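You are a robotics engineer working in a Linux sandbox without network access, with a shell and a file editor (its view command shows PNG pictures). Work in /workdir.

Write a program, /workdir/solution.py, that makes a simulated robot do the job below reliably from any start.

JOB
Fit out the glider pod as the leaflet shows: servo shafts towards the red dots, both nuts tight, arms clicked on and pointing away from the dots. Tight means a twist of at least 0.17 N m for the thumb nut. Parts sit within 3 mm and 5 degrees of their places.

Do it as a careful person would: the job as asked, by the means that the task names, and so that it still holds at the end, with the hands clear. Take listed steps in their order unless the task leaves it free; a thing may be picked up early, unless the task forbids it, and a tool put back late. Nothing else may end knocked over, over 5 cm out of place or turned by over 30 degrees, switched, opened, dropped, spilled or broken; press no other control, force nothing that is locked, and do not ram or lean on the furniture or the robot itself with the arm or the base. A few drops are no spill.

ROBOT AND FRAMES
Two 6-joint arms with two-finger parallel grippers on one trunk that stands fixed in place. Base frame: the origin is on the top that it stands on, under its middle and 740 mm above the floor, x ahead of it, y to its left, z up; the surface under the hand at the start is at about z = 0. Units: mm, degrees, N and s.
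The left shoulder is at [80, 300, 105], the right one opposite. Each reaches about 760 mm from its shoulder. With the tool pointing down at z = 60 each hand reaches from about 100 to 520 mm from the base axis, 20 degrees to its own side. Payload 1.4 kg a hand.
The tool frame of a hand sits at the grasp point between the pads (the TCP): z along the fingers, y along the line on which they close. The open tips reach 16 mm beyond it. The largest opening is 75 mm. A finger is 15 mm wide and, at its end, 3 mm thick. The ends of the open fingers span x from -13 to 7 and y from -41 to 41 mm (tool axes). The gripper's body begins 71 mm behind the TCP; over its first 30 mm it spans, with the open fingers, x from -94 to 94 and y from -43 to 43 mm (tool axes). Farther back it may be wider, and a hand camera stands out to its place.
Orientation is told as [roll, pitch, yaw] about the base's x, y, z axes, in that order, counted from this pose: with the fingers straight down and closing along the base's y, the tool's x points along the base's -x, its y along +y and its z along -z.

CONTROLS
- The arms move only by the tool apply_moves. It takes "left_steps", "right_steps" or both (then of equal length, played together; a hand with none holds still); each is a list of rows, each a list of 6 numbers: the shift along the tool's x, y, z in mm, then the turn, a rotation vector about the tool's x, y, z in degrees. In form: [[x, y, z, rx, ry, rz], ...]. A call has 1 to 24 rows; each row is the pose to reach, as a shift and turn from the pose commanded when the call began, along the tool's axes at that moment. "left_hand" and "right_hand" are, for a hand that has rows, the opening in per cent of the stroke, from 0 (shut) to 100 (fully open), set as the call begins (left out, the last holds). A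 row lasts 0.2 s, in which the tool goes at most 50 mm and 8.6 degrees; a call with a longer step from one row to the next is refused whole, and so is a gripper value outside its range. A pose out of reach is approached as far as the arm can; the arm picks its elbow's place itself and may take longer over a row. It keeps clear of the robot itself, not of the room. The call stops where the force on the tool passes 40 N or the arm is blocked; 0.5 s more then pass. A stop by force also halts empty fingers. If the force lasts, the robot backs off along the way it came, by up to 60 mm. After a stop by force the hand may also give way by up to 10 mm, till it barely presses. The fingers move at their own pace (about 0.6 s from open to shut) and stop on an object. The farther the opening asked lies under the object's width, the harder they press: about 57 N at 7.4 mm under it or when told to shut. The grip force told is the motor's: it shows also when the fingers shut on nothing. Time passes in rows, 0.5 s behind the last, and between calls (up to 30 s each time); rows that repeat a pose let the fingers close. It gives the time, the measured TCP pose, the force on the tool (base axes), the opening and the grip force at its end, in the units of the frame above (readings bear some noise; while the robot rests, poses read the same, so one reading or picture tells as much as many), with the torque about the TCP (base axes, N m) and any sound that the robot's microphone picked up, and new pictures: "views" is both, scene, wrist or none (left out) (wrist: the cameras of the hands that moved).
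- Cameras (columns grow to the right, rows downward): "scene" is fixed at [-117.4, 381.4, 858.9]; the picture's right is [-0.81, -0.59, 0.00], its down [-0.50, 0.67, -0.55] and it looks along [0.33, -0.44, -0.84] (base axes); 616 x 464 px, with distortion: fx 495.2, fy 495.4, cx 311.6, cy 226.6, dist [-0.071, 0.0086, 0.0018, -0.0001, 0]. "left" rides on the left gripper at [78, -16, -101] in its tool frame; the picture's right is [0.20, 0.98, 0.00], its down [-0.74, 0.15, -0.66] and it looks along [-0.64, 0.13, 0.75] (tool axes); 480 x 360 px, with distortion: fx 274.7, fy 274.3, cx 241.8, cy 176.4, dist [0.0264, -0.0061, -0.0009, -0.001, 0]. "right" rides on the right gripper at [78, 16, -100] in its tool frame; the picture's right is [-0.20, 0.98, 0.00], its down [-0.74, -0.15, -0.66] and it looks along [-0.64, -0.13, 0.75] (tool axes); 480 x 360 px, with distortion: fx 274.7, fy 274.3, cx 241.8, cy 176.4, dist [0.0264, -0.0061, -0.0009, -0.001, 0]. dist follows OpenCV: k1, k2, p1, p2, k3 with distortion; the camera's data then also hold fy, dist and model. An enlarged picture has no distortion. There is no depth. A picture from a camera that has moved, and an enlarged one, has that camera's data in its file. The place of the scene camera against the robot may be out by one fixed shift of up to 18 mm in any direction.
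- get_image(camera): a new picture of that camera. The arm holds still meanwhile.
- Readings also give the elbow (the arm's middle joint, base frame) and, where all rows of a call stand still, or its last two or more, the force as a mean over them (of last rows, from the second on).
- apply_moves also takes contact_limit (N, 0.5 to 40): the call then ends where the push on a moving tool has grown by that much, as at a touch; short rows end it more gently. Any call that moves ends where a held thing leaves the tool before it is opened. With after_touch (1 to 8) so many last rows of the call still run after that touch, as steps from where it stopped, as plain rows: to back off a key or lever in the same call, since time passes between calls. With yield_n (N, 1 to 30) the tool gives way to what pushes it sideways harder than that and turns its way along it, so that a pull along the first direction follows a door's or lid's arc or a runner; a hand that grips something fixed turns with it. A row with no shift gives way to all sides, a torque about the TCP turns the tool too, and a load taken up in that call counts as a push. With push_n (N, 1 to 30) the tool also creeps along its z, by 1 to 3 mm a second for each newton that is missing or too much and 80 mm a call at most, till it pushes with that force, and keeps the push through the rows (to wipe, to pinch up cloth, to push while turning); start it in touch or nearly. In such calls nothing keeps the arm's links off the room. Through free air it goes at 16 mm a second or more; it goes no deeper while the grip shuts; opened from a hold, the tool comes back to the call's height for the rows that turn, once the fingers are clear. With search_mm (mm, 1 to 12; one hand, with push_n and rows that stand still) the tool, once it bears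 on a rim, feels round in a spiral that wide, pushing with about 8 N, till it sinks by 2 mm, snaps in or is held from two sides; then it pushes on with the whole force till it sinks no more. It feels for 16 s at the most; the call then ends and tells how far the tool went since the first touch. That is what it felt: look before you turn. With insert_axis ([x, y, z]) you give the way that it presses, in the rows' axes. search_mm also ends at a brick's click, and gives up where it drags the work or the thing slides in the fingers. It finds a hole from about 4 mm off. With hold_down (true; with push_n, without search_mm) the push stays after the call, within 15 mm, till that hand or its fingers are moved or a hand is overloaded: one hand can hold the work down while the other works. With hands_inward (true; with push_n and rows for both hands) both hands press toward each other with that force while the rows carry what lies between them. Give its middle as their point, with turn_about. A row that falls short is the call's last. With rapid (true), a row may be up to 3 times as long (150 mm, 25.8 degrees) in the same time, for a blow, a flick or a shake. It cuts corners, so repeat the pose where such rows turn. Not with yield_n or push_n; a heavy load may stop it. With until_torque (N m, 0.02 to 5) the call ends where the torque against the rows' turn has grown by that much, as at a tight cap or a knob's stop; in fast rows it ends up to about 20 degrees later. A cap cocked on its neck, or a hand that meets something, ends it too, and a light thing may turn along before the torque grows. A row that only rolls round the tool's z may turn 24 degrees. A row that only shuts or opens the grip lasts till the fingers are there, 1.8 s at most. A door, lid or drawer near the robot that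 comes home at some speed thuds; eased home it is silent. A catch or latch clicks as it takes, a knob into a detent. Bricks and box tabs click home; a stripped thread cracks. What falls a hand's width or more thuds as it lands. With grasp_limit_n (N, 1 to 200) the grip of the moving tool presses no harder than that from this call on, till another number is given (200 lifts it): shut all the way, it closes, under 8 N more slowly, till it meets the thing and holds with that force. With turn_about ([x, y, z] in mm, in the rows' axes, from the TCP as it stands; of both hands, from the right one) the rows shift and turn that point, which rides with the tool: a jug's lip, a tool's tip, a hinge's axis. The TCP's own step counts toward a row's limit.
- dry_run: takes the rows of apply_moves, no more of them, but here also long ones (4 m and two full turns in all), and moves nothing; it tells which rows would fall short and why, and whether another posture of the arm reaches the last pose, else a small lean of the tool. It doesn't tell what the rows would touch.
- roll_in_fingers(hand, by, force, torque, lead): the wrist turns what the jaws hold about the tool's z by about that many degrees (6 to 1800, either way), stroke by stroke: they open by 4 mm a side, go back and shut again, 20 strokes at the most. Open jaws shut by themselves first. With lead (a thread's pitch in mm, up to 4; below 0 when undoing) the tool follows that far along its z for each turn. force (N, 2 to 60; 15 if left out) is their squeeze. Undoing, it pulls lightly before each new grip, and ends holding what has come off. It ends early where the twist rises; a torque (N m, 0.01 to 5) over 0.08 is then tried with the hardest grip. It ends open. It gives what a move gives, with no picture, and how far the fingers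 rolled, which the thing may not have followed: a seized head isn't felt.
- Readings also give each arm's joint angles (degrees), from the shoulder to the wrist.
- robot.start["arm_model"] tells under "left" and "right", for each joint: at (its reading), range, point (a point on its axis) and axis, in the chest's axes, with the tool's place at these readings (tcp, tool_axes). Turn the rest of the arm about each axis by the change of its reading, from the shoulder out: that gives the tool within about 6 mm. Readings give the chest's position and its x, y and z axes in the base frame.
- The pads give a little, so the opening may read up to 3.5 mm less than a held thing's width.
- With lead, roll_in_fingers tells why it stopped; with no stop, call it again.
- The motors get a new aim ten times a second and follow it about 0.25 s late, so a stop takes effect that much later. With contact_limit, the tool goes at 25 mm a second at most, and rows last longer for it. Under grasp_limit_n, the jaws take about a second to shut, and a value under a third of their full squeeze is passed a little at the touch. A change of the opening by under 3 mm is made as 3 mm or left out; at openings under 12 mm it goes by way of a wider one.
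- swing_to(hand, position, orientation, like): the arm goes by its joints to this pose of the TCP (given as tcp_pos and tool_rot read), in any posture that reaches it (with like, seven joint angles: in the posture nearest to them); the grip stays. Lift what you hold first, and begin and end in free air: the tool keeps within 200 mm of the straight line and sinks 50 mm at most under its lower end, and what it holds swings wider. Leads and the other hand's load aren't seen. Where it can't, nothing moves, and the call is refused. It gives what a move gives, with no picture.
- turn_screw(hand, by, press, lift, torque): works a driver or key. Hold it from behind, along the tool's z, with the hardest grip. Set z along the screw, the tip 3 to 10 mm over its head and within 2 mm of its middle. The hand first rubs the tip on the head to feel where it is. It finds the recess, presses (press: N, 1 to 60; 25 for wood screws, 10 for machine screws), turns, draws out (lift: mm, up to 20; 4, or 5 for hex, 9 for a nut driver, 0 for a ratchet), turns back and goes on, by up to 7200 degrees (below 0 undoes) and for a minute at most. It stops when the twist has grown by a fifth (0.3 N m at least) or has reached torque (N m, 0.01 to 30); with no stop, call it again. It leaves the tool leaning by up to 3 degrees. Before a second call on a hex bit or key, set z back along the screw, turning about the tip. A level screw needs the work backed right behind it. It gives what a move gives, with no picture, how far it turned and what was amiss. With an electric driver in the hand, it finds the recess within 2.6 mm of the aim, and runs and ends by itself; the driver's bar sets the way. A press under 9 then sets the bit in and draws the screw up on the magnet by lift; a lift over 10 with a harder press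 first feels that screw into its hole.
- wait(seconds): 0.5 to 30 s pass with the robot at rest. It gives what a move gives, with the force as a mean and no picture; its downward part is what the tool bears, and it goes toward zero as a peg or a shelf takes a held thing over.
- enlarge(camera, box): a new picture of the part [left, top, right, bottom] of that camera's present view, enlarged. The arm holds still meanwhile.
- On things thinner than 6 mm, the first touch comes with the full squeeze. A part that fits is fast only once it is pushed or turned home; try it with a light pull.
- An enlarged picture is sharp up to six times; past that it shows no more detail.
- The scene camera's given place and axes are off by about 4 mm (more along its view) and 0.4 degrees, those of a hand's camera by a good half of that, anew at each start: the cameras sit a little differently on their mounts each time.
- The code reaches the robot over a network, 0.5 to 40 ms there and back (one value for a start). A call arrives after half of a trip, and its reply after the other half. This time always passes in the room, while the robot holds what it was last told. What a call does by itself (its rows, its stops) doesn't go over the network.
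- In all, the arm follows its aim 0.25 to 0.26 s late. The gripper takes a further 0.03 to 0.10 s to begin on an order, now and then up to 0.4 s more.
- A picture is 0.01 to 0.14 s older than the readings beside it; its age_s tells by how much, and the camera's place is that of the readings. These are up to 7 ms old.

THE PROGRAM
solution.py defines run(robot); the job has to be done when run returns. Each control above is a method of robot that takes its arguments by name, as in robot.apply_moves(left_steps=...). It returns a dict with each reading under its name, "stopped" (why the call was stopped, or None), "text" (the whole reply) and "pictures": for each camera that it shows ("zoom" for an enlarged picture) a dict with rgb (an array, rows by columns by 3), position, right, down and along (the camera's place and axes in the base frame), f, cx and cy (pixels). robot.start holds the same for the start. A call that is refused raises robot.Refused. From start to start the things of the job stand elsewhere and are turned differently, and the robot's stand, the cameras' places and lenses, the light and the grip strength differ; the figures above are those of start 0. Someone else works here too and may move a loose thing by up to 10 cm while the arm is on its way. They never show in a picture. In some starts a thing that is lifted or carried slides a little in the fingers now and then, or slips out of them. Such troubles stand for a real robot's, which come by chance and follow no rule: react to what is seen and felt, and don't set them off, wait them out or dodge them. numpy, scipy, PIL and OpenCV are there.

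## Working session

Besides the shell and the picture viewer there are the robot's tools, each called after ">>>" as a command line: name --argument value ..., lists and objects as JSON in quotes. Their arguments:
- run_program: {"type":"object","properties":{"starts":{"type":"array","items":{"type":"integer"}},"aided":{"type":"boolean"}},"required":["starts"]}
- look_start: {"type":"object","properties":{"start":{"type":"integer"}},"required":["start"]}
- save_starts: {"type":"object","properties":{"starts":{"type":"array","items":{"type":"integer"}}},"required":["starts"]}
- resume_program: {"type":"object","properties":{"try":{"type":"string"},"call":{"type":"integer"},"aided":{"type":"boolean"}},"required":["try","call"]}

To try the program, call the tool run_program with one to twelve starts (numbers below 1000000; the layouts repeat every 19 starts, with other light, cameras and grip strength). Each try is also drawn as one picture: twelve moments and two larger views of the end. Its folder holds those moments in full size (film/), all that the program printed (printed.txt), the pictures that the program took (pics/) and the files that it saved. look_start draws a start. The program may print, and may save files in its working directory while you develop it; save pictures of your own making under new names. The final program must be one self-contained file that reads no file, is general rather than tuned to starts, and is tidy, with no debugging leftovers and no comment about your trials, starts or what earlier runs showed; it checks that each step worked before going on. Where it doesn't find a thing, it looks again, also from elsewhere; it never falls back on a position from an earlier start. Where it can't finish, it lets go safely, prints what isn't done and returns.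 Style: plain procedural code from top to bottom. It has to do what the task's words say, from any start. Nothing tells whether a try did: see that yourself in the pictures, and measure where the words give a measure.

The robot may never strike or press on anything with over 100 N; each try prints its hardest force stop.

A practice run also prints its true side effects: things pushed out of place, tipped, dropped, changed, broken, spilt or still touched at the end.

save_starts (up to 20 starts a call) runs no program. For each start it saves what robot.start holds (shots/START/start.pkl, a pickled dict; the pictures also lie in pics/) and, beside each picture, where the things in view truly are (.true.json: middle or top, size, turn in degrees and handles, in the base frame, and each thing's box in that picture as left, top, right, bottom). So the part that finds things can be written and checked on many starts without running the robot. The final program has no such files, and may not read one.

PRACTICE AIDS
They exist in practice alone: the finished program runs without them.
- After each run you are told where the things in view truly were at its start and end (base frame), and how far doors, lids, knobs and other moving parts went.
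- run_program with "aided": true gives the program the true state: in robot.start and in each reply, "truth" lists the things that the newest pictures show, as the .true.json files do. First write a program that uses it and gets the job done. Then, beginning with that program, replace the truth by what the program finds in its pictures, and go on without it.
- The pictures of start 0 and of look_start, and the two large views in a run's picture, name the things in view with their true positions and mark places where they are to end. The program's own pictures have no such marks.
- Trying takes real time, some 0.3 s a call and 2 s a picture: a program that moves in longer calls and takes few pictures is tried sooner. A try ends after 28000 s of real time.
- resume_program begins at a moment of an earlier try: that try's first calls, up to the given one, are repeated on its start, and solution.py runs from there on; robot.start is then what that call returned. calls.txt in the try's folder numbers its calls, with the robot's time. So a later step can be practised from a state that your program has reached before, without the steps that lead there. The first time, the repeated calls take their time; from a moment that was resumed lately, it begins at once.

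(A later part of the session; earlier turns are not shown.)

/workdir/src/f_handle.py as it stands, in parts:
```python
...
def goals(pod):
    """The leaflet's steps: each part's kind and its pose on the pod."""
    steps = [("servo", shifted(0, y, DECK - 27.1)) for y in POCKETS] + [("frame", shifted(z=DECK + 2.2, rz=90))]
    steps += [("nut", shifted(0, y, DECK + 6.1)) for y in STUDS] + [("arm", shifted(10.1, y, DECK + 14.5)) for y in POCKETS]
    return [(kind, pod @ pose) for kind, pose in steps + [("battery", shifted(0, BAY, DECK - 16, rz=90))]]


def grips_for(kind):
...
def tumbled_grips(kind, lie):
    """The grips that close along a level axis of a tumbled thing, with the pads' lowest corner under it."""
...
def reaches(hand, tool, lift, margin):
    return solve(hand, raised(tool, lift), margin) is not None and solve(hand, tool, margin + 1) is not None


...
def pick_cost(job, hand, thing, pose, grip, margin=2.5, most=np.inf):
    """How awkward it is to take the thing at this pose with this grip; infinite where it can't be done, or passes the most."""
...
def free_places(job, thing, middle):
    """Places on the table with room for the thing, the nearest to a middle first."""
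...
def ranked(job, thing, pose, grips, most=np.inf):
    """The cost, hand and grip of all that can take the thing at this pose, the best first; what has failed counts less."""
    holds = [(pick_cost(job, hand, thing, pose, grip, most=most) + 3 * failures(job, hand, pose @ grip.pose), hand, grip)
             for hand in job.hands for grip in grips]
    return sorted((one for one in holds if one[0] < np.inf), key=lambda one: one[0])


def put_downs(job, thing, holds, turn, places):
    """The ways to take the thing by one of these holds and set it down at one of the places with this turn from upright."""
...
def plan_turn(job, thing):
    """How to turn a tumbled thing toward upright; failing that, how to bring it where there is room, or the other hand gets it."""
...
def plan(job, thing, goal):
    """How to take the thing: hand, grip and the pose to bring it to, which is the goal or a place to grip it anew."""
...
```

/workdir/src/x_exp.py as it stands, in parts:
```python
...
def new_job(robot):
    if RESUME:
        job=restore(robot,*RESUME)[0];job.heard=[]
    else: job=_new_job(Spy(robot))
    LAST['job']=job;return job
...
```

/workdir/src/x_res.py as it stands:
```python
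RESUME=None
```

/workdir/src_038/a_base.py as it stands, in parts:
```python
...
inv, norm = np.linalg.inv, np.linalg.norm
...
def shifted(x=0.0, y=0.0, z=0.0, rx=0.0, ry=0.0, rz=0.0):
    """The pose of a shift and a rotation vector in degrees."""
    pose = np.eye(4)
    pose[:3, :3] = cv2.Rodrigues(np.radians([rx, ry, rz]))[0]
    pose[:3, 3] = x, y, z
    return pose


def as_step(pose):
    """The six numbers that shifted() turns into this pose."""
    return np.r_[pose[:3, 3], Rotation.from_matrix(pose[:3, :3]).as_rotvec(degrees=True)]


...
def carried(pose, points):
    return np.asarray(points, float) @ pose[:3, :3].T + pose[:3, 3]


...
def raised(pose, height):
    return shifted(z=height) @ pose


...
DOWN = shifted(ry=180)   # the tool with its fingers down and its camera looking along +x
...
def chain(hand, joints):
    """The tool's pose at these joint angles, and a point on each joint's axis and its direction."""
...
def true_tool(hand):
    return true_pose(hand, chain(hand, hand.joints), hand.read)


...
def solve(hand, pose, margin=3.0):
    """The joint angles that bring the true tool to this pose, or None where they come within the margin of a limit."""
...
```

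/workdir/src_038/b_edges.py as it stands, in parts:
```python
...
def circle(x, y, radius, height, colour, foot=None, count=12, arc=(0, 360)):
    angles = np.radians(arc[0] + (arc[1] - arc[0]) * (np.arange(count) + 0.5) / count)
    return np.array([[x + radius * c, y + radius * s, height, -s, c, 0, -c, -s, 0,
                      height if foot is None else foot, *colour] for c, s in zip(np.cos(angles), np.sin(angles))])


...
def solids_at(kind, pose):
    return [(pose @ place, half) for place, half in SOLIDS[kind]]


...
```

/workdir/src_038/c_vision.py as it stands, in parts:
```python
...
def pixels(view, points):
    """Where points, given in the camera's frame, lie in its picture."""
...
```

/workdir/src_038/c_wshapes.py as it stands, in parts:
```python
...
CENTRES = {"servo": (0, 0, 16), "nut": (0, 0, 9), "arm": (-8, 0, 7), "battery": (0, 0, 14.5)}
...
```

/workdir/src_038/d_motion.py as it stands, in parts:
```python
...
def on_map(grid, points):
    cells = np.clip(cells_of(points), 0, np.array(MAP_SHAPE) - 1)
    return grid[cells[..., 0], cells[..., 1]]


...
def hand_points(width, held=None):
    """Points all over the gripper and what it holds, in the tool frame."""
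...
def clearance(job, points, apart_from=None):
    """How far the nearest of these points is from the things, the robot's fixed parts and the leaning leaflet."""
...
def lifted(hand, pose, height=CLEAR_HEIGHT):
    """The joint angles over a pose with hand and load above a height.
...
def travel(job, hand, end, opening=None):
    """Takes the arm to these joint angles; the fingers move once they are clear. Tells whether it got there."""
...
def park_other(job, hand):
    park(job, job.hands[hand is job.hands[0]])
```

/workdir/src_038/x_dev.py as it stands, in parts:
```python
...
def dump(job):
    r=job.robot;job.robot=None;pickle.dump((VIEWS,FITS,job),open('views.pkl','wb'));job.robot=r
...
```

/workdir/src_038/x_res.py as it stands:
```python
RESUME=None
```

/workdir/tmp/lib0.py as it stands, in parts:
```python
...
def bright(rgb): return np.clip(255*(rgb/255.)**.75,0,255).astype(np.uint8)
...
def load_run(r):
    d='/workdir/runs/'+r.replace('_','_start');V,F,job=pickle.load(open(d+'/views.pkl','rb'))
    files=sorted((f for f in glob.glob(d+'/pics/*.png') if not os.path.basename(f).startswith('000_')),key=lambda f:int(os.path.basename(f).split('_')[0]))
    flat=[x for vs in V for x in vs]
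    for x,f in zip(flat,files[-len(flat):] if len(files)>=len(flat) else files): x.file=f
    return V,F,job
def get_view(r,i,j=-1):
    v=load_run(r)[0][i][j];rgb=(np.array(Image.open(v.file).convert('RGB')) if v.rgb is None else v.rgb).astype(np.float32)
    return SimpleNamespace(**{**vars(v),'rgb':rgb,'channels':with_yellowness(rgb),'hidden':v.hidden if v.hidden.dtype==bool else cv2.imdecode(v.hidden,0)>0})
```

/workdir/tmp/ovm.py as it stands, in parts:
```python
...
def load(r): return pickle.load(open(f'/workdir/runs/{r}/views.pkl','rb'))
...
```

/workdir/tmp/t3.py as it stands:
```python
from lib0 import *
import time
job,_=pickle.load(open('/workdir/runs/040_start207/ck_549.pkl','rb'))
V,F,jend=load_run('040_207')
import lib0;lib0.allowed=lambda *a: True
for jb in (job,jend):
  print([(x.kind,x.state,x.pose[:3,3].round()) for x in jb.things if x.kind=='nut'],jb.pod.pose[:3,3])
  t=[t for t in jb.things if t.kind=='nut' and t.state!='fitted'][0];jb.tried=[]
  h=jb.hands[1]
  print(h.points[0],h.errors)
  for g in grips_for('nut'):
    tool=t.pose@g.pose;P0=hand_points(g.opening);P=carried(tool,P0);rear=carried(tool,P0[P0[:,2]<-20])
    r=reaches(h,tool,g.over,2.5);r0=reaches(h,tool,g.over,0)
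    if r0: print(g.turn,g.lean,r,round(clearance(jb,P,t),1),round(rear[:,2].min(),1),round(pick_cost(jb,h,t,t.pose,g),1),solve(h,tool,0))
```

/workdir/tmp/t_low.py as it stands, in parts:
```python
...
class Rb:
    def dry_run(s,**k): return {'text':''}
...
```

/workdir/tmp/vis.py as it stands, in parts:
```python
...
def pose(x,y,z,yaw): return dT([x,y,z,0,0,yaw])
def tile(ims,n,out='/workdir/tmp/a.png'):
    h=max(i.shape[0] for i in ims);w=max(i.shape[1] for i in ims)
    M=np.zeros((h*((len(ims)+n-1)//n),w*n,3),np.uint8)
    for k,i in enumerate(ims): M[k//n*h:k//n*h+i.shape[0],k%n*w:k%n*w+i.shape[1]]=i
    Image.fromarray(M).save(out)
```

```bash
cd /workdir/tmp && export OMP_NUM_THREADS=1; python t3.py | head -30; cat > t5.py <<'E'
from lib0 import *
import lib0,time;lib0.allowed=lambda *a: True
job,_=pickle.load(open('/workdir/runs/040_start237/ck_279.pkl','rb'))
t=[t for t in job.things if t.kind=='servo' and t.lie][0];print(t.pose,t.lie,job.pod.pose[:3,3])
grips=tumbled_grips('servo',t.lie);job.tried=[]
for h in job.hands:
    print(h.name,[(g.width,g.turn,g.lean,round(float(c),1)) for g in grips for c in [pick_cost(job,h,t,t.pose,g)] if c<np.inf])
t0=time.time();w=plan_turn(job,t);print(w and (w.hand.name,w.grip.width,w.grip.lean,w.pose),time.time()-t0)
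print(len(free_places(job,t,t.pose[:3,3])), clearance(job,carried(t.pose,[CENTRES['servo']]),t))
h=job.hands[0]
for g in grips:
    if g.lean in (0,25,-25):
        tool=t.pose@g.pose;P=carried(tool,hand_points(g.opening))
        print(g.width,g.turn,g.lean,reaches(h,tool,g.over,2.5),round(clearance(job,P,t),1),round(float(on_map(job.leaflet_distance,P-0.45*P[:,2:]*(1,0,0)).min()),1),tool[:3,3])
im=np.dstack([job.heights*2.5,np.clip(job.leaflet_distance*4,0,255),job.bright*255]).astype(np.uint8)
cv2.imwrite('a.png',cv2.resize(im[::-1,::-1],None,fx=3,fy=3,interpolation=cv2.INTER_NEAREST))
E
python t5.py; sed -n '545,556p' ../runs/040_start207/calls.txt; grep -c dry_run ../runs/040_start207/calls.txt
```

```text
[('nut', 'fitted', array([187., -87.,  63.])), ('nut', 'loose', array([ 137., -360.,   -2.]))] [185.09   2.95   0.  ]
[  60.  -299.9   64. ] [ 0.84 -0.55 -1.27  0.83 -1.2   3.51  0.11  0.17  0.32  1.33  6.57 -4.4  -1.82 -0.62  0.11  0.18  0.09  0.01 -0.54 -0.09  0.03]
160 -12 True 1.5 33.9 17.7 [-70.22 -19.27 149.9   60.64  84.    31.48]
180 -12 True 6.2 33.9 14.0 [-60.92 -15.18 147.31  60.1   85.97  20.88]
200 -12 True 14.4 33.9 10.9 [-51.54 -12.68 145.53  59.94  88.08  10.44]
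220 -12 True 16.6 33.9 3.6 [-42.11 -11.67 144.71  59.88  90.28   0.09]
240 -12 True 16.6 33.9 2.4 [-32.67 -12.12 144.94  59.83  92.51 -10.25]
260 -12 True 16.6 33.9 3.0 [-23.25 -14.02 146.19  59.81  94.69 -20.62]
280 -12 True 14.9 33.9 3.0 [-13.89 -17.44 148.36  60.02  96.77 -31.1 ]
160 -24 True 2.5 23.9 19.3 [-76.6   -4.83 145.73  61.98  79.57  23.44]
180 -24 True 6.6 23.9 16.0 [-65.12  -0.72 142.05  62.78  82.76  15.39]
200 -24 True 14.8 23.9 13.3 [-53.85   1.81 139.52  63.51  86.2    7.29]
220 -24 True 22.7 23.9 5.4 [-42.67   2.84 138.36  63.87  89.79  -0.81]
240 -24 True 27.2 23.9 4.8 [-31.5    2.39 138.68  63.72  93.42  -8.89]
260 -24 True 23.5 23.9 5.4 [-20.3    0.47 140.37  63.12  96.99 -16.98]
280 -24 True 15.3 23.9 5.4 [ -8.96  -2.95 143.39  62.25 100.41 -25.02]
300 -24 True 5.4 23.9 13.1 [  2.68  -7.97 147.46  61.52 103.56 -32.94]
140 -37 True 1.8 2.4 22.4 [-94.42   5.54 146.31  62.82  72.9   22.35]
160 -37 True 4.6 2.4 20.2 [-80.8   10.56 140.63  64.97  76.36  16.72]
180 -37 True 7.3 2.4 18.1 [-67.89  14.19 136.06  67.05  80.43  10.73]
200 -37 True 15.5 2.4 15.9 [-55.36  16.47 132.96  68.58  84.83   4.59]
220 -37 True 23.4 2.4 14.0 [-43.01  17.39 131.52  69.3   89.43  -1.59]
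240 -37 True 30.8 2.4 7.4 [-30.7   16.97 131.86  69.08  94.09  -7.76]
260 -37 True 24.2 2.4 8.0 [-18.3   15.2  133.96  67.97  98.68 -13.88]
280 -37 True 16.0 2.4 15.9 [ -5.65  12.1  137.65  66.13 103.05 -19.91]
300 -37 True 8.9 2.4 16.8 [  7.49   7.67 142.68  63.95 107.04 -25.69]
320 -37 True 4.0 2.4 20.7 [ 21.51   1.89 148.67  62.   110.44 -30.89]
[('nut', 'fitted', array([187., -87.,  63.])), ('nut', 'loose', array([ 132., -355.,   -2.]))] [185.09   2.95   0.  ]
[  60.  -299.9   64. ] [ 0.84 -0.55 -1.27  0.83 -1.2   3.51  0.11  0.17  0.32  1.33  6.57 -4.4  -1.82 -0.62  0.11  0.18  0.09  0.01 -0.54 -0.09  0.03]
100 -12 True -1.3 33.9 inf [-63.58 -17.79 149.02  60.93  85.75  22.04]
[[  0.87   0.    -0.48 358.8 ]
 [ -0.48   0.    -0.87 314.65]
 [  0.     1.     0.    10.  ]
 [  0.     0.     0.     1.  ]] namespace(turn=(90, 0, 0), after=(10, 0, 0)) [283.14  91.22   0.  ]
left []
right []
None 0.4236178398132324
75 29.805975999112164
54 -90 0 True -15.7 169.7 [345.23 290.16  18.  ]
54 -90 25 False -8.5 167.1 [346.47 292.41  18.36]
54 -90 -25 True -26.0 171.4 [343.98 287.92  18.36]
54 90 0 True -7.0 163.5 [345.23 290.16  18.  ]
54 90 25 True -11.7 171.4 [343.98 287.92  18.36]
54 90 -25 True -2.8 143.4 [346.47 292.41  18.36]
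39 -180 0 False -7.0 159.9 [346.72 299.05  18.  ]
39 -180 25 False -2.0 102.6 [348.97 297.81  18.36]
39 -180 -25 False -21.4 201.1 [344.48 300.3   18.36]
39 0 0 True -3.0 141.0 [346.72 299.05  18.  ]
39 0 25 True -4.1 189.6 [344.48 300.3   18.36]
39 0 -25 True -2.0 72.6 [348.97 297.81  18.36]
545 682.4 s apply_moves
546 683.9 s apply_moves
547 684.9 s wait
548 684.9 s get_image
549 684.9 s enlarge
550 686.2 s apply_moves
551 687.1 s apply_moves
552 687.2 s dry_run
553 687.2 s dry_run
554 687.2 s dry_run
555 687.2 s dry_run
556 687.3 s dry_run
181
```

View /workdir/runs/040_start237/film.png

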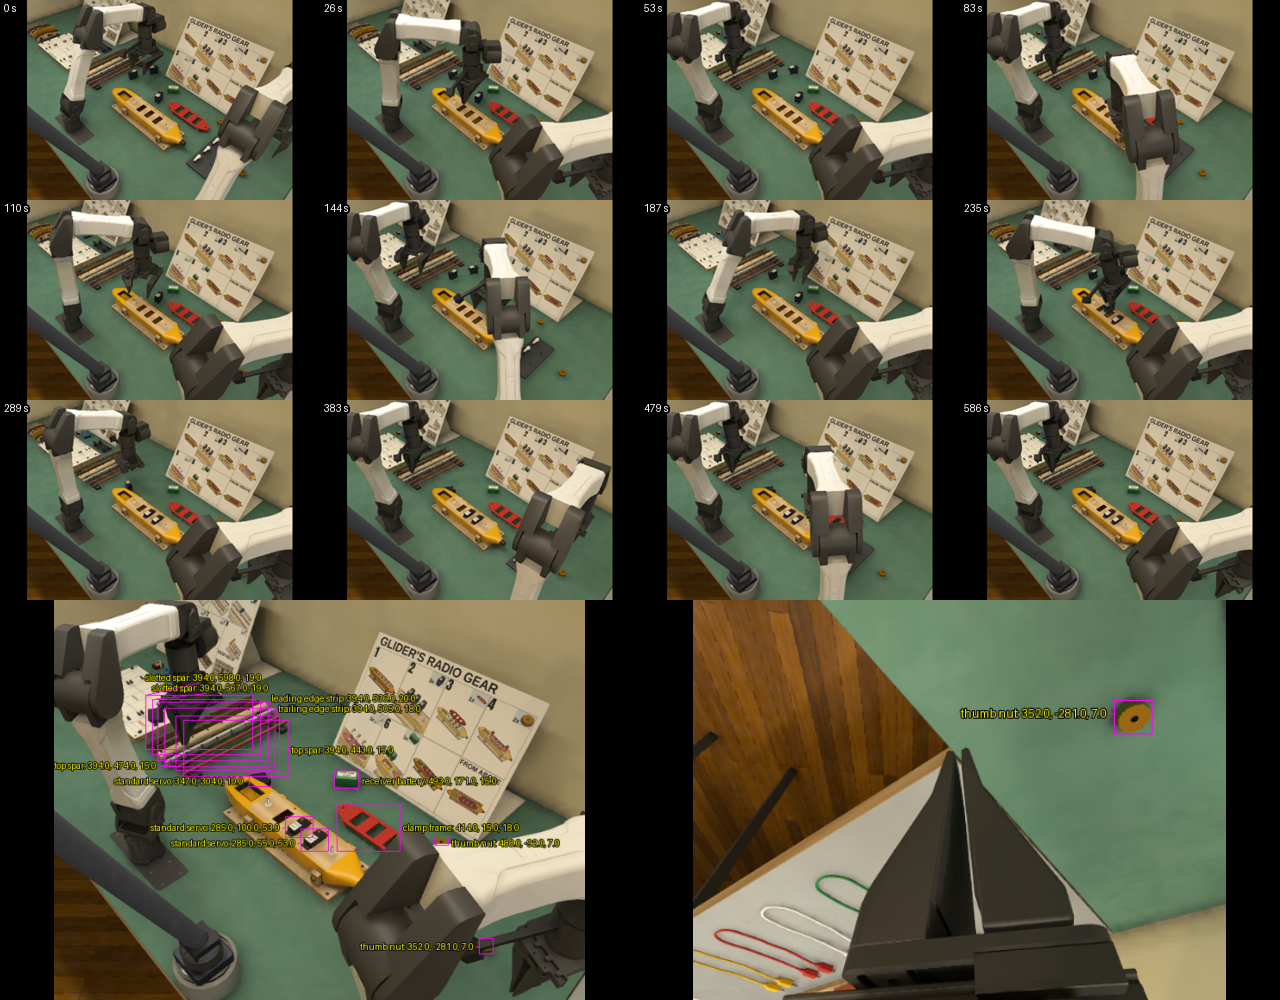

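```bash
cd /workdir && cat > src/x_t1.py <<'E'

def run(robot):
    job=new_job(robot);hand=job.hands[1];R=[]
    t=[t for t in job.things if t.kind=='nut' and t.state!='fitted'][0]
    park_other(job,hand)
    for opening in (44,32,4):
        travel(job,hand,lifted(hand,true_tool(hand)),opening)
        for lean in (-24,-30,-37,-45):
          for dz in (-2,2,6):
            out=[]
            for yaw in range(-80,1,10):
                tool=shifted(*t.pose[:2,3],t.pose[2,3]+dz+4.5+0.08*abs(lean),rz=180+yaw)@shifted(rz=180)@shifted(ry=-lean)@shifted(z=15)@DOWN
                over,near,end=lifted(hand,tool),solve(hand,raised(tool,16),0),solve(hand,tool,0)
                if any(x is None for x in (over,near,end)): out.append(' n%d'%[x is None for x in (over,near,end)].index(True));continue
                path=[*np.linspace(hand.joints,over,7)[1:],*np.linspace(over,near,4)[1:],end]
                rows=[as_step(inv(chain(hand,hand.joints)[0])@chain(hand,j)[0]).tolist() for j in path]
                r=job.robot.r.dry_run(right_steps=rows)['text']
                out.append(' ok' if 'fall short' not in r else ' xx');R.append((opening,lean,dz,yaw,end,r))
            print(opening,lean,dz,''.join(out))
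    pickle.dump(R,open('R.pkl','wb'))
E
echo "RESUME=('040_start207',549)" > src/x_res.py; ./build.sh src/x_dev.py src/x_exp.py src/x_res.py src/x_t1.py
```

```text
1950 solution.py
```

>>> resume_program --try "040_start207" --call 549

```text
start 207: the program ran to its end; ended at 694 s after 328 calls; force stops 0; side effects: none; picture: runs/041_start207/film.png
truly, at the start (base frame, mm): standard servo middle [256.0, 293.0, 23.0], turned 45.0 degrees; standard servo middle [258.0, 108.0, 23.0], turned 21.0 degrees; standard servo middle [320.0, 121.0, 23.0], turned -161.0 degrees; clamp frame middle [314.0, -85.0, 18.0], turned -90.0 degrees; receiver battery middle [290.0, 211.0, 15.0], turned -170.0 degrees; servo arm middle [182.0, -243.0, 21.0], turned -90.0 degrees; servo arm middle [234.0, -243.0, 21.0], turned -90.0 degrees; servo arm middle [286.0, -243.0, 21.0], turned -90.0 degrees; thumb nut middle [121.0, -199.0, 7.0], turned -40.0 degrees; thumb nut middle [129.0, -355.0, 7.0], turned 127.0 degrees; top spar middle [294.0, 343.0, 15.0], turned 0.0 degrees; top spar middle [294.0, 374.0, 15.0], turned 0.0 degrees; trailing edge strip middle [294.0, 405.0, 18.0], turned 0.0 degrees; leading edge strip middle [294.0, 436.0, 20.0], turned 0.0 degrees; slotted spar middle [294.0, 467.0, 19.0], turned 0.0 degrees; slotted spar middle [294.0, 498.0, 19.0], turned 0.0 degrees
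truly, at the end (base frame, mm): standard servo middle [185.0, 0.0, 53.0], turned -90.0 degrees; standard servo middle [185.0, 45.0, 53.0], turned -90.0 degrees; standard servo middle [185.0, -45.0, 53.0], turned -90.0 degrees; clamp frame middle [186.0, 0.0, 60.0], turned -90.0 degrees; receiver battery middle [290.0, 211.0, 15.0], turned -170.0 degrees; thumb nut middle [185.0, -90.0, 69.0], turned -37.0 degrees; thumb nut middle [129.0, -355.0, 7.0], turned 127.0 degrees; top spar middle [294.0, 374.0, 15.0], turned 0.0 degrees; trailing edge strip middle [294.0, 405.0, 18.0], turned 0.0 degrees; top spar middle [294.0, 343.0, 15.0], turned 0.0 degrees; leading edge strip middle [294.0, 436.0, 20.0], turned 0.0 degrees; slotted spar middle [294.0, 467.0, 19.0], turned 0.0 degrees; slotted spar middle [294.0, 498.0, 19.0], turned 0.0 degrees; wing joiner rod middle [367.0, 625.0, 24.0], turned -90.0 degrees; glider leaflet middle [527.0, 70.0, 133.0], turned -96.0 degrees
44 -24 -2  xx xx xx xx xx xx xx xx xx
44 -24 2  xx xx xx xx xx xx xx xx xx
44 -24 6  xx xx xx xx xx xx xx xx xx
44 -30 -2  xx xx xx xx xx xx xx xx xx
44 -30 2  xx xx xx xx xx xx xx xx xx
44 -30 6  xx xx xx xx xx xx xx xx xx
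44 -37 -2  xx xx ok ok ok ok ok ok xx
44 -37 2  xx xx xx ok ok ok ok ok xx
44 -37 6  xx xx xx ok ok ok ok ok ok
44 -45 -2  xx xx xx ok ok ok ok ok ok
44 -45 2  xx xx xx ok ok ok ok ok ok
44 -45 6  xx xx xx xx ok ok ok ok ok
32 -24 -2  xx xx xx xx xx xx xx xx xx
32 -24 2  xx xx xx xx xx xx xx xx xx
32 -24 6  xx xx xx xx xx xx xx xx xx
32 -30 -2  xx ok ok xx xx xx xx xx xx
32 -30 2  xx ok ok xx xx xx xx xx xx
32 -30 6  xx ok ok xx xx xx xx xx xx
32 -37 -2  xx ok ok ok ok ok ok ok xx
32 -37 2  xx ok ok ok ok ok ok ok xx
32 -37 6  xx ok ok ok ok ok ok ok ok
32 -45 -2  xx ok ok ok ok ok ok ok ok
32 -45 2  xx ok ok ok ok ok ok ok ok
32 -45 6  xx ok ok ok ok ok ok ok ok
4 -24 -2  ok ok xx xx xx xx xx xx xx
4 -24 2  ok ok xx xx xx xx xx xx xx
4 -24 6  ok ok xx xx xx xx xx xx xx
4 -30 -2  ok ok ok xx xx xx xx xx xx
4 -30 2  ok ok ok xx xx xx xx xx xx
4 -30 6  ok ok ok xx xx xx xx xx xx
4 -37 -2  ok ok ok ok ok ok ok ok xx
4 -37 2  ok ok ok ok ok ok ok ok xx
4 -37 6  ok ok ok ok ok ok ok ok ok
4 -45 -2  ok ok ok ok ok ok ok ok ok
4 -45 2  ok ok ok ok ok ok ok ok ok
4 -45 6  ok ok ok ok ok ok ok ok ok
```

```bash
cd /workdir/tmp && export OMP_NUM_THREADS=1; python - <<'E'
from lib0 import *
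import lib0,time
R=pickle.load(open('/workdir/runs/041_start207/R.pkl','rb'))
for r in R:
    if r[:3] in ((44,-30,2),(44,-37,-2)) and r[3] in (-70,-30,0): print(r[:5],r[5][:300])
lib0.allowed=lambda job,hand,tool,grip: grip.lean==-37 or norm(tool[:2,3]-(60,-300))>130
job,_=pickle.load(open('/workdir/runs/040_start207/ck_549.pkl','rb'));job.tried=[]
t=[t for t in job.things if t.kind=='nut' and t.state!='fitted'][0]
goal=goals(job.pod.pose)[5][1]
w=plan(job,t,goal);print(w and (w.hand.name,w.grip.turn,w.grip.lean,w.pose))
holds=ranked(job,t,t.pose,grips_for('nut'));print([(round(c,1),h.name,g.turn,g.lean) for c,h,g in holds])
places = free_places(job, t, (t.pose[:3, 3] + goal[:3, 3]) / 2 - (60, 0, 0));print(len(places),np.array(places)[:30,:2].tolist())
print([w.pose[:2,3].tolist() for w in put_downs(job,t,holds[:1],(0,0,0),places)])
im=np.dstack([job.heights*2.5,np.clip(job.free_distance*4,0,255),job.bright*255]).astype(np.uint8)
cv2.imwrite('a.png',cv2.resize(im[::-1,::-1],None,fx=3,fy=3,interpolation=cv2.INTER_NEAREST))
E
```

```text
(44, -30, 2, -70, array([-57.58,   7.91, 136.84,  66.03,  84.51,   7.74])) right hand would fall short: row 9, 10 (row 9: the arm would meet the robot's body; short by 14.0 mm and 2.0 degrees; no clear posture reaches the last pose from here; it does with the tool turned by [6.0, 12.0, 6.0] degrees about the base axes)
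(44, -30, 2, -30, array([-34.01,   9.17, 135.07,  66.72,  92.73,  -6.58])) right hand would fall short: row 9, 10 (row 9: the arm would meet the robot's body; short by 8.0 mm and 1.0 degrees; no clear posture reaches the last pose from here; it does with the tool turned by [-3.0, 13.0, 6.0] degrees about the base axes)
(44, -30, 2, 0, array([-16.25,   6.36, 137.91,  65.46,  98.86, -17.26])) right hand would fall short: row 9, 10 (row 9: the arm would meet the robot's body; short by 9.0 mm and 1.0 degrees; no clear posture reaches the last pose from here; it does with the tool turned by [-1.0, 15.0, 0.0] degrees about the base axes)
(44, -37, -2, -70, array([-58.43,  16.37, 133.73,  67.77,  83.71,   6.12])) right hand would fall short: row 9, 10 (row 9: the arm would meet the robot's body; short by 12.0 mm and 3.0 degrees; no clear posture reaches the last pose from here; it does with the tool turned by [-5.0, 11.0, 9.0] degrees about the base axes)
(44, -37, -2, -30, array([-33.74,  17.53, 131.77,  68.74,  92.93,  -6.23])) every row is in reach
(44, -37, -2, 0, array([-15.13,  14.89, 134.91,  67.06,  99.81, -15.41])) right hand would fall short: row 10 (row 10: the arm would meet the robot's body; short by 11.0 mm and 0.0 degrees; no clear posture reaches the last pose from here; it does with the tool turned by [-9.0, 10.0, 7.0] degrees about the base axes)
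None
[(np.float64(7.4), 'right', 240, -37), (np.float64(8.0), 'right', 260, -37), (np.float64(14.0), 'right', 220, -37), (np.float64(15.9), 'right', 200, -37), (np.float64(15.9), 'right', 280, -37), (np.float64(16.8), 'right', 300, -37), (np.float64(18.1), 'right', 180, -37), (np.float64(20.2), 'right', 160, -37), (np.float64(20.7), 'right', 320, -37), (np.float64(22.4), 'right', 140, -37)]
50 [[90.0, -150.0], [120.0, -180.0], [255.0, -180.0], [180.0, -345.0], [225.0, -345.0], [285.0, 45.0], [165.0, -390.0], [360.0, -195.0], [270.0, -345.0], [210.0, -390.0], [360.0, -240.0], [135.0, -420.0], [285.0, 90.0], [390.0, -150.0], [255.0, -390.0], [330.0, 60.0], [360.0, -285.0], [315.0, -345.0], [360.0, 30.0], [405.0, -195.0], [405.0, -240.0], [300.0, -390.0], [360.0, -330.0], [285.0, 135.0], [330.0, 105.0], [405.0, -285.0], [345.0, -375.0], [450.0, -195.0], [405.0, -330.0], [330.0, 150.0]]
[[180.0, -345.0], [225.0, -345.0], [165.0, -390.0], [360.0, -195.0], [360.0, -195.0], [360.0, -240.0], [360.0, -240.0], [135.0, -420.0], [390.0, -150.0], [255.0, -390.0], [360.0, -285.0], [360.0, -285.0], [315.0, -345.0], [405.0, -195.0], [405.0, -240.0], [405.0, -240.0], [300.0, -390.0], [360.0, -330.0], [345.0, -375.0], [450.0, -195.0], [450.0, -240.0], [330.0, -420.0], [390.0, -375.0], [390.0, -375.0], [375.0, -420.0], [375.0, -420.0], [435.0, -375.0], [420.0, -420.0], [465.0, -405.0]]
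```

View /workdir/tmp/a.png

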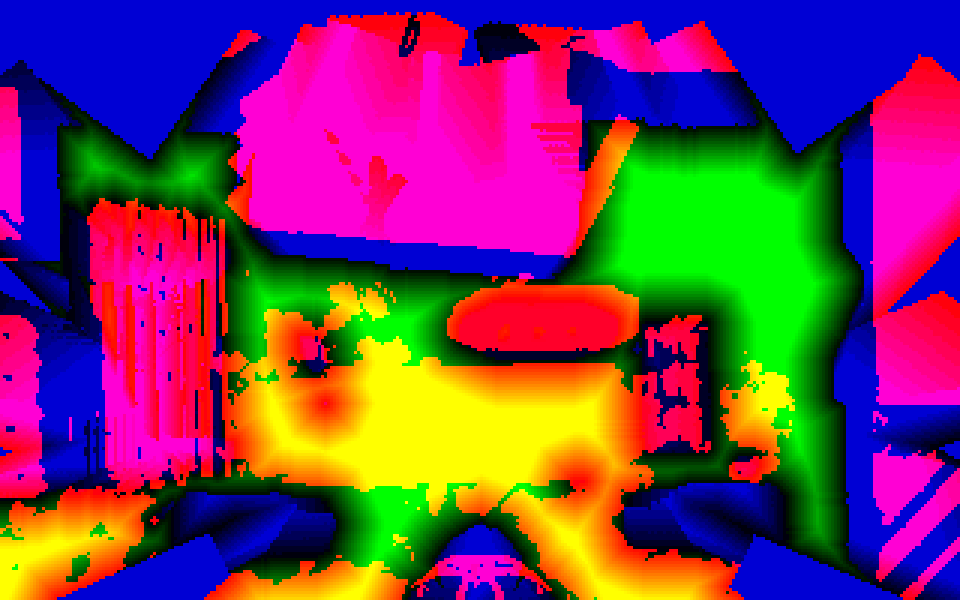

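```bash
cd /workdir && for f in runs/0{2[0-9],3[2-8],40}_start*/log.txt; do d=$(dirname $f); grep -q "x_drop\|def drop" $d/solution.py 2>/dev/null && continue; grep -n "held thing left" $f | while read l; do n=${l%%:*}; echo "$(basename $d) $(head -$n $f | grep WAY | tail -1 | cut -c1-70) | $(echo $l | grep -o '#[0-9]* \|row [0-9]*' | head -2 | tr '\n' ' ') | prev: $(head -$((n-1)) $f | grep -v 'find_\|relocate' | tail -1 | cut -c1-90) | $(tail -c 60 $d/printed.txt | tr '\n' ' ')"; done; done 2>/dev/null | cut -c1-290; cat src/c_wshapes.py
```

```text
022_start114 WAY #155 servo left 20 0 True [315.08 129.54   0.35] -131.87 | #173  row 6  | prev:   #172 pick True  F [ 0.4 -0.4 -1.3] M [0.   0.03 0.03] w 19.00 56.60 t 232.60 | nd within reach. Not fitted: nut (1), arm (3), battery (1). 
022_start114 WAY #368 nut right 24 0 True [ 229.02 -364.7    -2.94] 143.95 | #390  row 16  | prev:   #389 pick True  F [ 0.7  1.3 -1.3] M [-0.02 -0.02 -0.02] w 23.20 57.20 t 463.10 | nd within reach. Not fitted: nut (1), arm (3), battery (1). 
022_start117 WAY #212 servo left 20 0 True [169.54 169.33   3.17] -27.11 | #226  row 5  | prev:     shut dz 1.72 [ 0.69  0.34 -1.82] 19.10 | The pod is fitted out. 
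022_start121 WAY #216 servo left 20 0 True [291.81 267.68  -0.46] -71.66 | #233  row 5  | prev:   #232 pick True  F [-0.4 -0.2 -1. ] M [-0.02 -0.04  0.02] w 18.90 58.00 t 265.10 | itted: servo (1), frame (1), nut (2), arm (3), battery (1). 
022_start123 WAY #932 battery left 29 12 True [491.37 153.05  -0.05] 128.96 | #955  row 5  | prev:   #954 pick True  F [-1.7  0.7 -1.3] M [-0.01 -0.01  0.  ] w 28.20 55.10 t 1199.00 | ttery is to be found within reach. Not fitted: battery (1). 
024_start133 WAY #182 servo right 20 0 True [ 393.69 -123.34    1.36] | #198  row 6  | prev:   #197 pick True  F [ 0.  -0.6 -0.8] M [-0.02 -0.01  0.02] w 18.90 57.40 t 257.00 | 
025_start121 WAY #826 battery right 29 24 True [490.27   2.26   4.09] 70.78 | #851  row 15  | prev:   low 70 88 88 88 88 76 70 69 59 21 17 31 31 31 58 58 58 58 79 79 20 | The pod is fitted out. 
025_start123 WAY #320 nut right 24 0 True [ 345.05 -291.97   -0.34] 147.51 | #342  row 13  | prev:   low 14 14 13 14 16 28 36 38 38 38 38 38 38 23 13 13 13 13 13 13 13 13 13 14 40 54 70 70  | The pod is fitted out. 
025_start146 WAY #242 servo left 54 12 False [328.98 299.19   0.48] 89.77 | #262  row 1  | prev:   low 64 64 64 64 63 44 38 38 35 36 36 36 36 36 36 37 37 38 38 38 33 | The pod is fitted out. 
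025_start148 WAY #120 servo right 20 0 True [ 389.76 -146.35    1.44] 130.18 | #138  row 12  | prev:   low 31 38 48 58 68 78 88 88 88 88 88 88 88 70 70 70 70 70 | itted: servo (2), frame (1), nut (2), arm (3), battery (1). 
034_start146 WAY #899 servo right 20 12 True [150.61  76.69  -0.49] 66.30  | #916  row 11  | prev:   low 14 14 14 27 70 70 70 70 70 70 70 70 | The pod is fitted out. 
038_start202 WAY #473 nut left 24 0 True [ 155.69 -140.32   -4.6 ] 71.04  | #491  row 6  | prev:   low 13 14 14 14 18 23 66 70 70 72 84 88 88 88 88 | The pod is fitted out. 
038_start206 WAY #123 servo right 20 12 True [430.54  36.3    1.47] 81.30  | #144  row 6  | prev:   low 14 21 38 38 38 27 68 68 69 69 70 70 70 70 70 70 | The pod is fitted out. 
038_start211 WAY #174 servo left 20 0 True [345.38 248.18  -0.03] -1.16  | #191  row 8  | prev:   low 63 63 63 14 14 14 14 14 14 14 14 28 28 43 70 70 70 70 70 70 70 70 70 70 70 70 70 68 | The pod is fitted out. 
038_start211 WAY #388 servo left 54 -25 False [384.4  299.73  10.  ] -163.00 TURN | #400  row 6  | prev:   low 28 20 44 50 24 | The pod is fitted out. 
040_start204 WAY #1081 battery left 29 12 True [407.56 229.33   1.56] 173.64  | #1099  row 1  | prev:   #1097 pick False  F [ 0.2  0.2 -0.2] M [-0.02  0.03  0.02] w 0.00 36.50 t 1204.40 | The pod is fitted out. 
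040_start237 WAY #228 servo left 20 0 True [360.55 315.28   0.53] -106.96  | #247  row 6  | prev:   low 14 27 27 27 27 14 14 14 14 33 33 33 43 70 70 70 70 70 70 70 70 | itted: servo (1), frame (1), nut (2), arm (3), battery (1). 


# ---------------------------------------------------------------- telling how a thing lies that may have tumbled
# A shape is a list of convex pieces, each given by its corners. A stripe is a list of faces in another colour.

def prism(corners, low, high):
    return np.array([(x, y, z) for x, y in corners for z in (low, high)])


def ring(x, radius, count=16):
    return circle(x, 0, radius, 0, ANY, count=count)[:, :2]


def band(corners, low, high):
    return [np.array([(*a, low), (*b, low), (*b, high), (*a, high)]) for a, b in zip(corners, corners[1:] + corners[:1])]


SHAPES = {
    "servo": [prism(box_corners(0, 0, 20, 10), 0, 39), prism(box_corners(0, 0, 27, 8.8), 26.8, 29.4), prism(ring(10, 3), 39, 45)],
    "nut": [prism(ring(0, 12), 5.4, 13), prism(ring(0, 4.8), 0, 5.4)],
    "arm": [prism(ring(0, 5.8), 0, 10), prism([(0, 5), (-23, 2.9), (-27, 1), (-27, -1), (-23, -2.9), (0, -5)], 6.5, 9.6)],
    "battery": [np.vstack([prism(box_corners(0, 0, 26 - x, 14.5 - y), z, 29 - z) for x, y, z in 4 - 4 * np.eye(3)])],
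}
STRIPES = {
    "servo": band(box_corners(0, 0, 20, 10), 10.7, 20.6), "battery": [prism(box_corners(0, 0, 21, 8.85), 29, 29)[::2]],
    "nut": [prism(ring(0, 2.85), 0, 13)[1::2], prism(ring(0, 2.85)[::-1], 0, 13)[::2]], "arm": [prism(ring(0, 2.6)[::-1], 0, 0)[::2]],
}
CENTRES = {"servo": (0, 0, 16), "nut": (0, 0, 9), "arm": (-8, 0, 7), "battery": (0, 0, 14.5)}
# The ways a thing can lie: its turn from upright and, unless it can be fitted from there, its turn when it is next set down.
LIES = {kind: [SimpleNamespace(turn=turn, after=after) for turn, after in turns] for kind, turns in {
    "servo": [((90, 0, 0), (10, 0, 0)), ((-90, 0, 0), (-10, 0, 0)), ((0, 76, 0), (0, 6, 0)), ((0, -76, 0), (0, -6, 0)),
              ((0, -165, 0), (0, -80, 0))],
    "nut": [((0, 35, 0), (0, 0, 0)), ((0, 90, 0), (0, 10, 0)), ((0, 180, 0), (0, 95, 0))],
    "arm": [((90, 0, 0), (12, 0, 0)), ((-90, 0, 0), (-12, 0, 0)), ((0, -16, 0), None), ((0, -180, 0), (0, -92, 0))],
    "battery": [((90, 0, 0), (15, 0, 0)), ((180, 0, 0), (105, 0, 0)), ((0, 90, 0), (0, 15, 0))],
}.items()}


def table_colour(rgb):
    red, green, blue = rgb.transpose(2, 0, 1)
    return (green > 1.07 * red + 2) & (green > 1.05 * blue) & (red > 0.45 * green)


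def colour_masks(view, kind):
    """Where the view has the colours of this kind's shape, of its stripe and of its most telling part."""
    rgb = cv2.GaussianBlur(view.rgb, (0, 0), 0.6)
    table = np.median(rgb[table_colour(rgb)], 0) if table_colour(rgb).any() else rgb.mean((0, 1))
    red, light, blue = np.log((rgb + 12) / (table + 12)).transpose(2, 0, 1)
    red, blue = red - light, blue - light
    grey, azure = (red > 0.13) & (red < 0.55) & (blue > -0.15), blue - red > 0.45
    white, brass, green = grey & (light > 0.05), (red > 0) & (red < 0.8) & (blue < -0.22), (red < -0.1) & (red + blue < -0.35)
    hollow = cv2.morphologyEx(light, cv2.MORPH_BLACKHAT, np.ones((round(view.fx / 50) * 2 + 1,) * 2, np.uint8))
    return {"servo": (grey | azure | brass | (light < -0.9), azure, azure), "nut": (brass | white | (hollow > 0.3), hollow > 0.3, brass),
            "arm": (grey & (light > -1.2), hollow > 0.15, white), "battery": (green | grey, white, green)}[kind]


def at_rest(kind, turn):
    """The pose of a thing that touches the table with this turn from upright, with its centre over the origin."""
    pose = shifted(0, 0, 0, *turn) @ shifted(*-np.array(CENTRES[kind]))
    return raised(pose, -carried(pose, np.vstack(SHAPES[kind]))[:, 2].min())


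def silhouette(view, pose, pieces):
    mask = np.zeros(view.rgb.shape[:2], np.uint8)
    for piece in pieces:
        corners = 16 * pixels(view, carried(inv(view.camera) @ pose, piece))
        cv2.fillConvexPoly(mask, cv2.convexHull(corners.astype(np.int32)), 1, shift=4)
    return mask


def painted(view, pose, pieces, votes):
    """The sum of the votes in the pixels that these pieces cover, and their number."""
    cast = votes[silhouette(view, pose, pieces) > 0]
    return np.array([cast.sum(), np.count_nonzero(cast)])


def bare_round(view, kind, pose):
    """The share of a thing's surroundings that is bare table."""
    near, far = (cv2.dilate(silhouette(view, pose, SHAPES[kind]), np.ones((round(view.fx * share) * 2 + 1,) * 2, np.uint8))
                 for share in (0.008, 0.03))
    around = (far > near) & ~view.hidden
    return table_colour(view.rgb)[around].sum() / max(around.sum(), 1)


def likeness(ballots, kind, pose):
    """How many square mm more speak for the thing at this pose than against it, and how many it covers."""
    total = np.zeros(2)
    for view, shape_votes, stripe_votes in ballots:
        eye = carried(inv(pose), view.camera[:3, 3])
        faces = [face for face in STRIPES[kind] if np.cross(face[1] - face[0], face[2] - face[1]) @ (eye - face[0]) > 0]
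        counts = painted(view, pose, SHAPES[kind], shape_votes) + 2 * painted(view, pose, faces, stripe_votes)
        total += counts * (carried(inv(view.camera), carried(pose, CENTRES[kind]))[2] / view.fx) ** 2
    return total


def ballots_for(views, kind):
    return [(view, *(((2 * mask - 1) * ~view.hidden).astype(np.int8) for mask in colour_masks(view, kind)[:2])) for view in views]


def climb(ballots, kind, pose, ways, strides):
    """Shifts and turns a pose in these ways, by ever shorter strides, while the thing gets more like what the views show."""
    best = likeness(ballots, kind, pose)
    for stride in strides:
        for _ in range(6):
            steps = [sign * stride * np.array(way) for way in ways for sign in (1, -1)]
            poses = [shifted(*step[:3]) @ turned_about(carried(pose, CENTRES[kind]), step[3:]) @ pose for step in steps]
            scores = [likeness(ballots, kind, one) for one in poses]
            k = np.argmax(np.array(scores)[:, 0])
            if scores[k][0] <= best[0]:
                break
            best, pose = scores[k], poses[k]
    return SimpleNamespace(pose=pose, score=best[0], share=best[0] / max(best[1], 1))


def aligned(ballot, kind, pose):
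    """Shifts a pose across one view's line of sight, to where that view shows the thing."""
    return climb([ballot], kind, pose, [(*axis, 0, 0, 0) for axis in ballot[0].camera[:3, :2].T], (2, 1, 0.5))


def lie_at(views, kind, point):
    """The likeliest way that a thing lies on the table near this point. Upright, its lie is None.

    What doesn't lie free, with the table showing round it, gets no share.
    """
    ballots, ways, found = ballots_for(views, kind), [(1, 0, 0, 0, 0, 0), (0, 1, 0, 0, 0, 0), (0, 0, 0, 0, 0, 4)], []
    for lie in [None] + LIES[kind]:
        pose = at_rest(kind, lie.turn if lie else (0, 0, 0))
        tries = [climb(ballots, kind, shifted(*point[:2], rz=turn) @ pose, ways, (4,)) for turn in range(0, 360, 30)]
        pose = climb(ballots, kind, max(tries, key=lambda one: one.score).pose, ways, (2, 1, 0.5, 0.25)).pose
        singly = [aligned(ballot, kind, pose) for ballot in ballots]   # the views' places disagree by some mm
        bare = np.mean([bare_round(view, kind, one.pose) for view, one in zip(views, singly)])
        found.append(SimpleNamespace(pose=pose, lie=lie, score=sum(one.score for one in singly),
                                     share=np.mean([one.share for one in singly]) * (bare > 0.72)))
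    return max(found, key=lambda one: one.score)


def blobs(view, kind):
    """The middles of the patches that have this kind's telling colour and could be as large as it."""
    span = np.ptp(np.vstack(SHAPES[kind]), axis=0).max()
    mask = cv2.morphologyEx((colour_masks(view, kind)[2] & ~view.hidden).astype(np.uint8), cv2.MORPH_OPEN, np.ones((2, 2), np.uint8))
    found = []
    for contour in cv2.findContours(mask, cv2.RETR_EXTERNAL, cv2.CHAIN_APPROX_SIMPLE)[0]:
        (x, y), sides, _ = cv2.minAreaRect(on_plane(view, contour, CENTRES[kind][2])[:, :2].astype(np.float32))
        if cv2.contourArea(contour) > 25 and 0.4 * span < max(sides) < 1.7 * span and norm(view.camera[:2, 3] - (x, y)) < 350:
            found.append(np.array([x, y, CENTRES[kind][2]]))
    return found
```

```bash
cd /workdir/tmp && export OMP_NUM_THREADS=1; cat > t6.py <<'E'
from lib0 import *
import sys
ims=[]
V,F,job=load_run('040_237')
for i in map(int,sys.argv[1:]):
    v=get_view('040_237',i,0);im=cv2.resize(bright(v.rgb),None,fx=1.5,fy=1.5)
    for pose,half in solids_at('pod',job.pod.pose)[:5]:
        C=np.array([(x,y,z) for x in(-1,1) for y in(-1,1) for z in(-1,1)])
        for a in C:
            for b in C:
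                if abs(a-b).sum()==2 and (a>=b).all() and (a[2]>0 or b[2]>0):
                    P=carried(inv(v.camera)@pose,np.linspace(a,b,30)*half);uv=pixels(v,P)*1.5
                    for u,p in zip(uv,P):
                        if p[2]>30: cv2.circle(im,(int(u[0]),int(u[1])),1,(255,0,255),-1)
    ims.append(im)
tile(ims,2)
E
python t6.py 59 60 61 62 63 22
```

```text
(no output)
```

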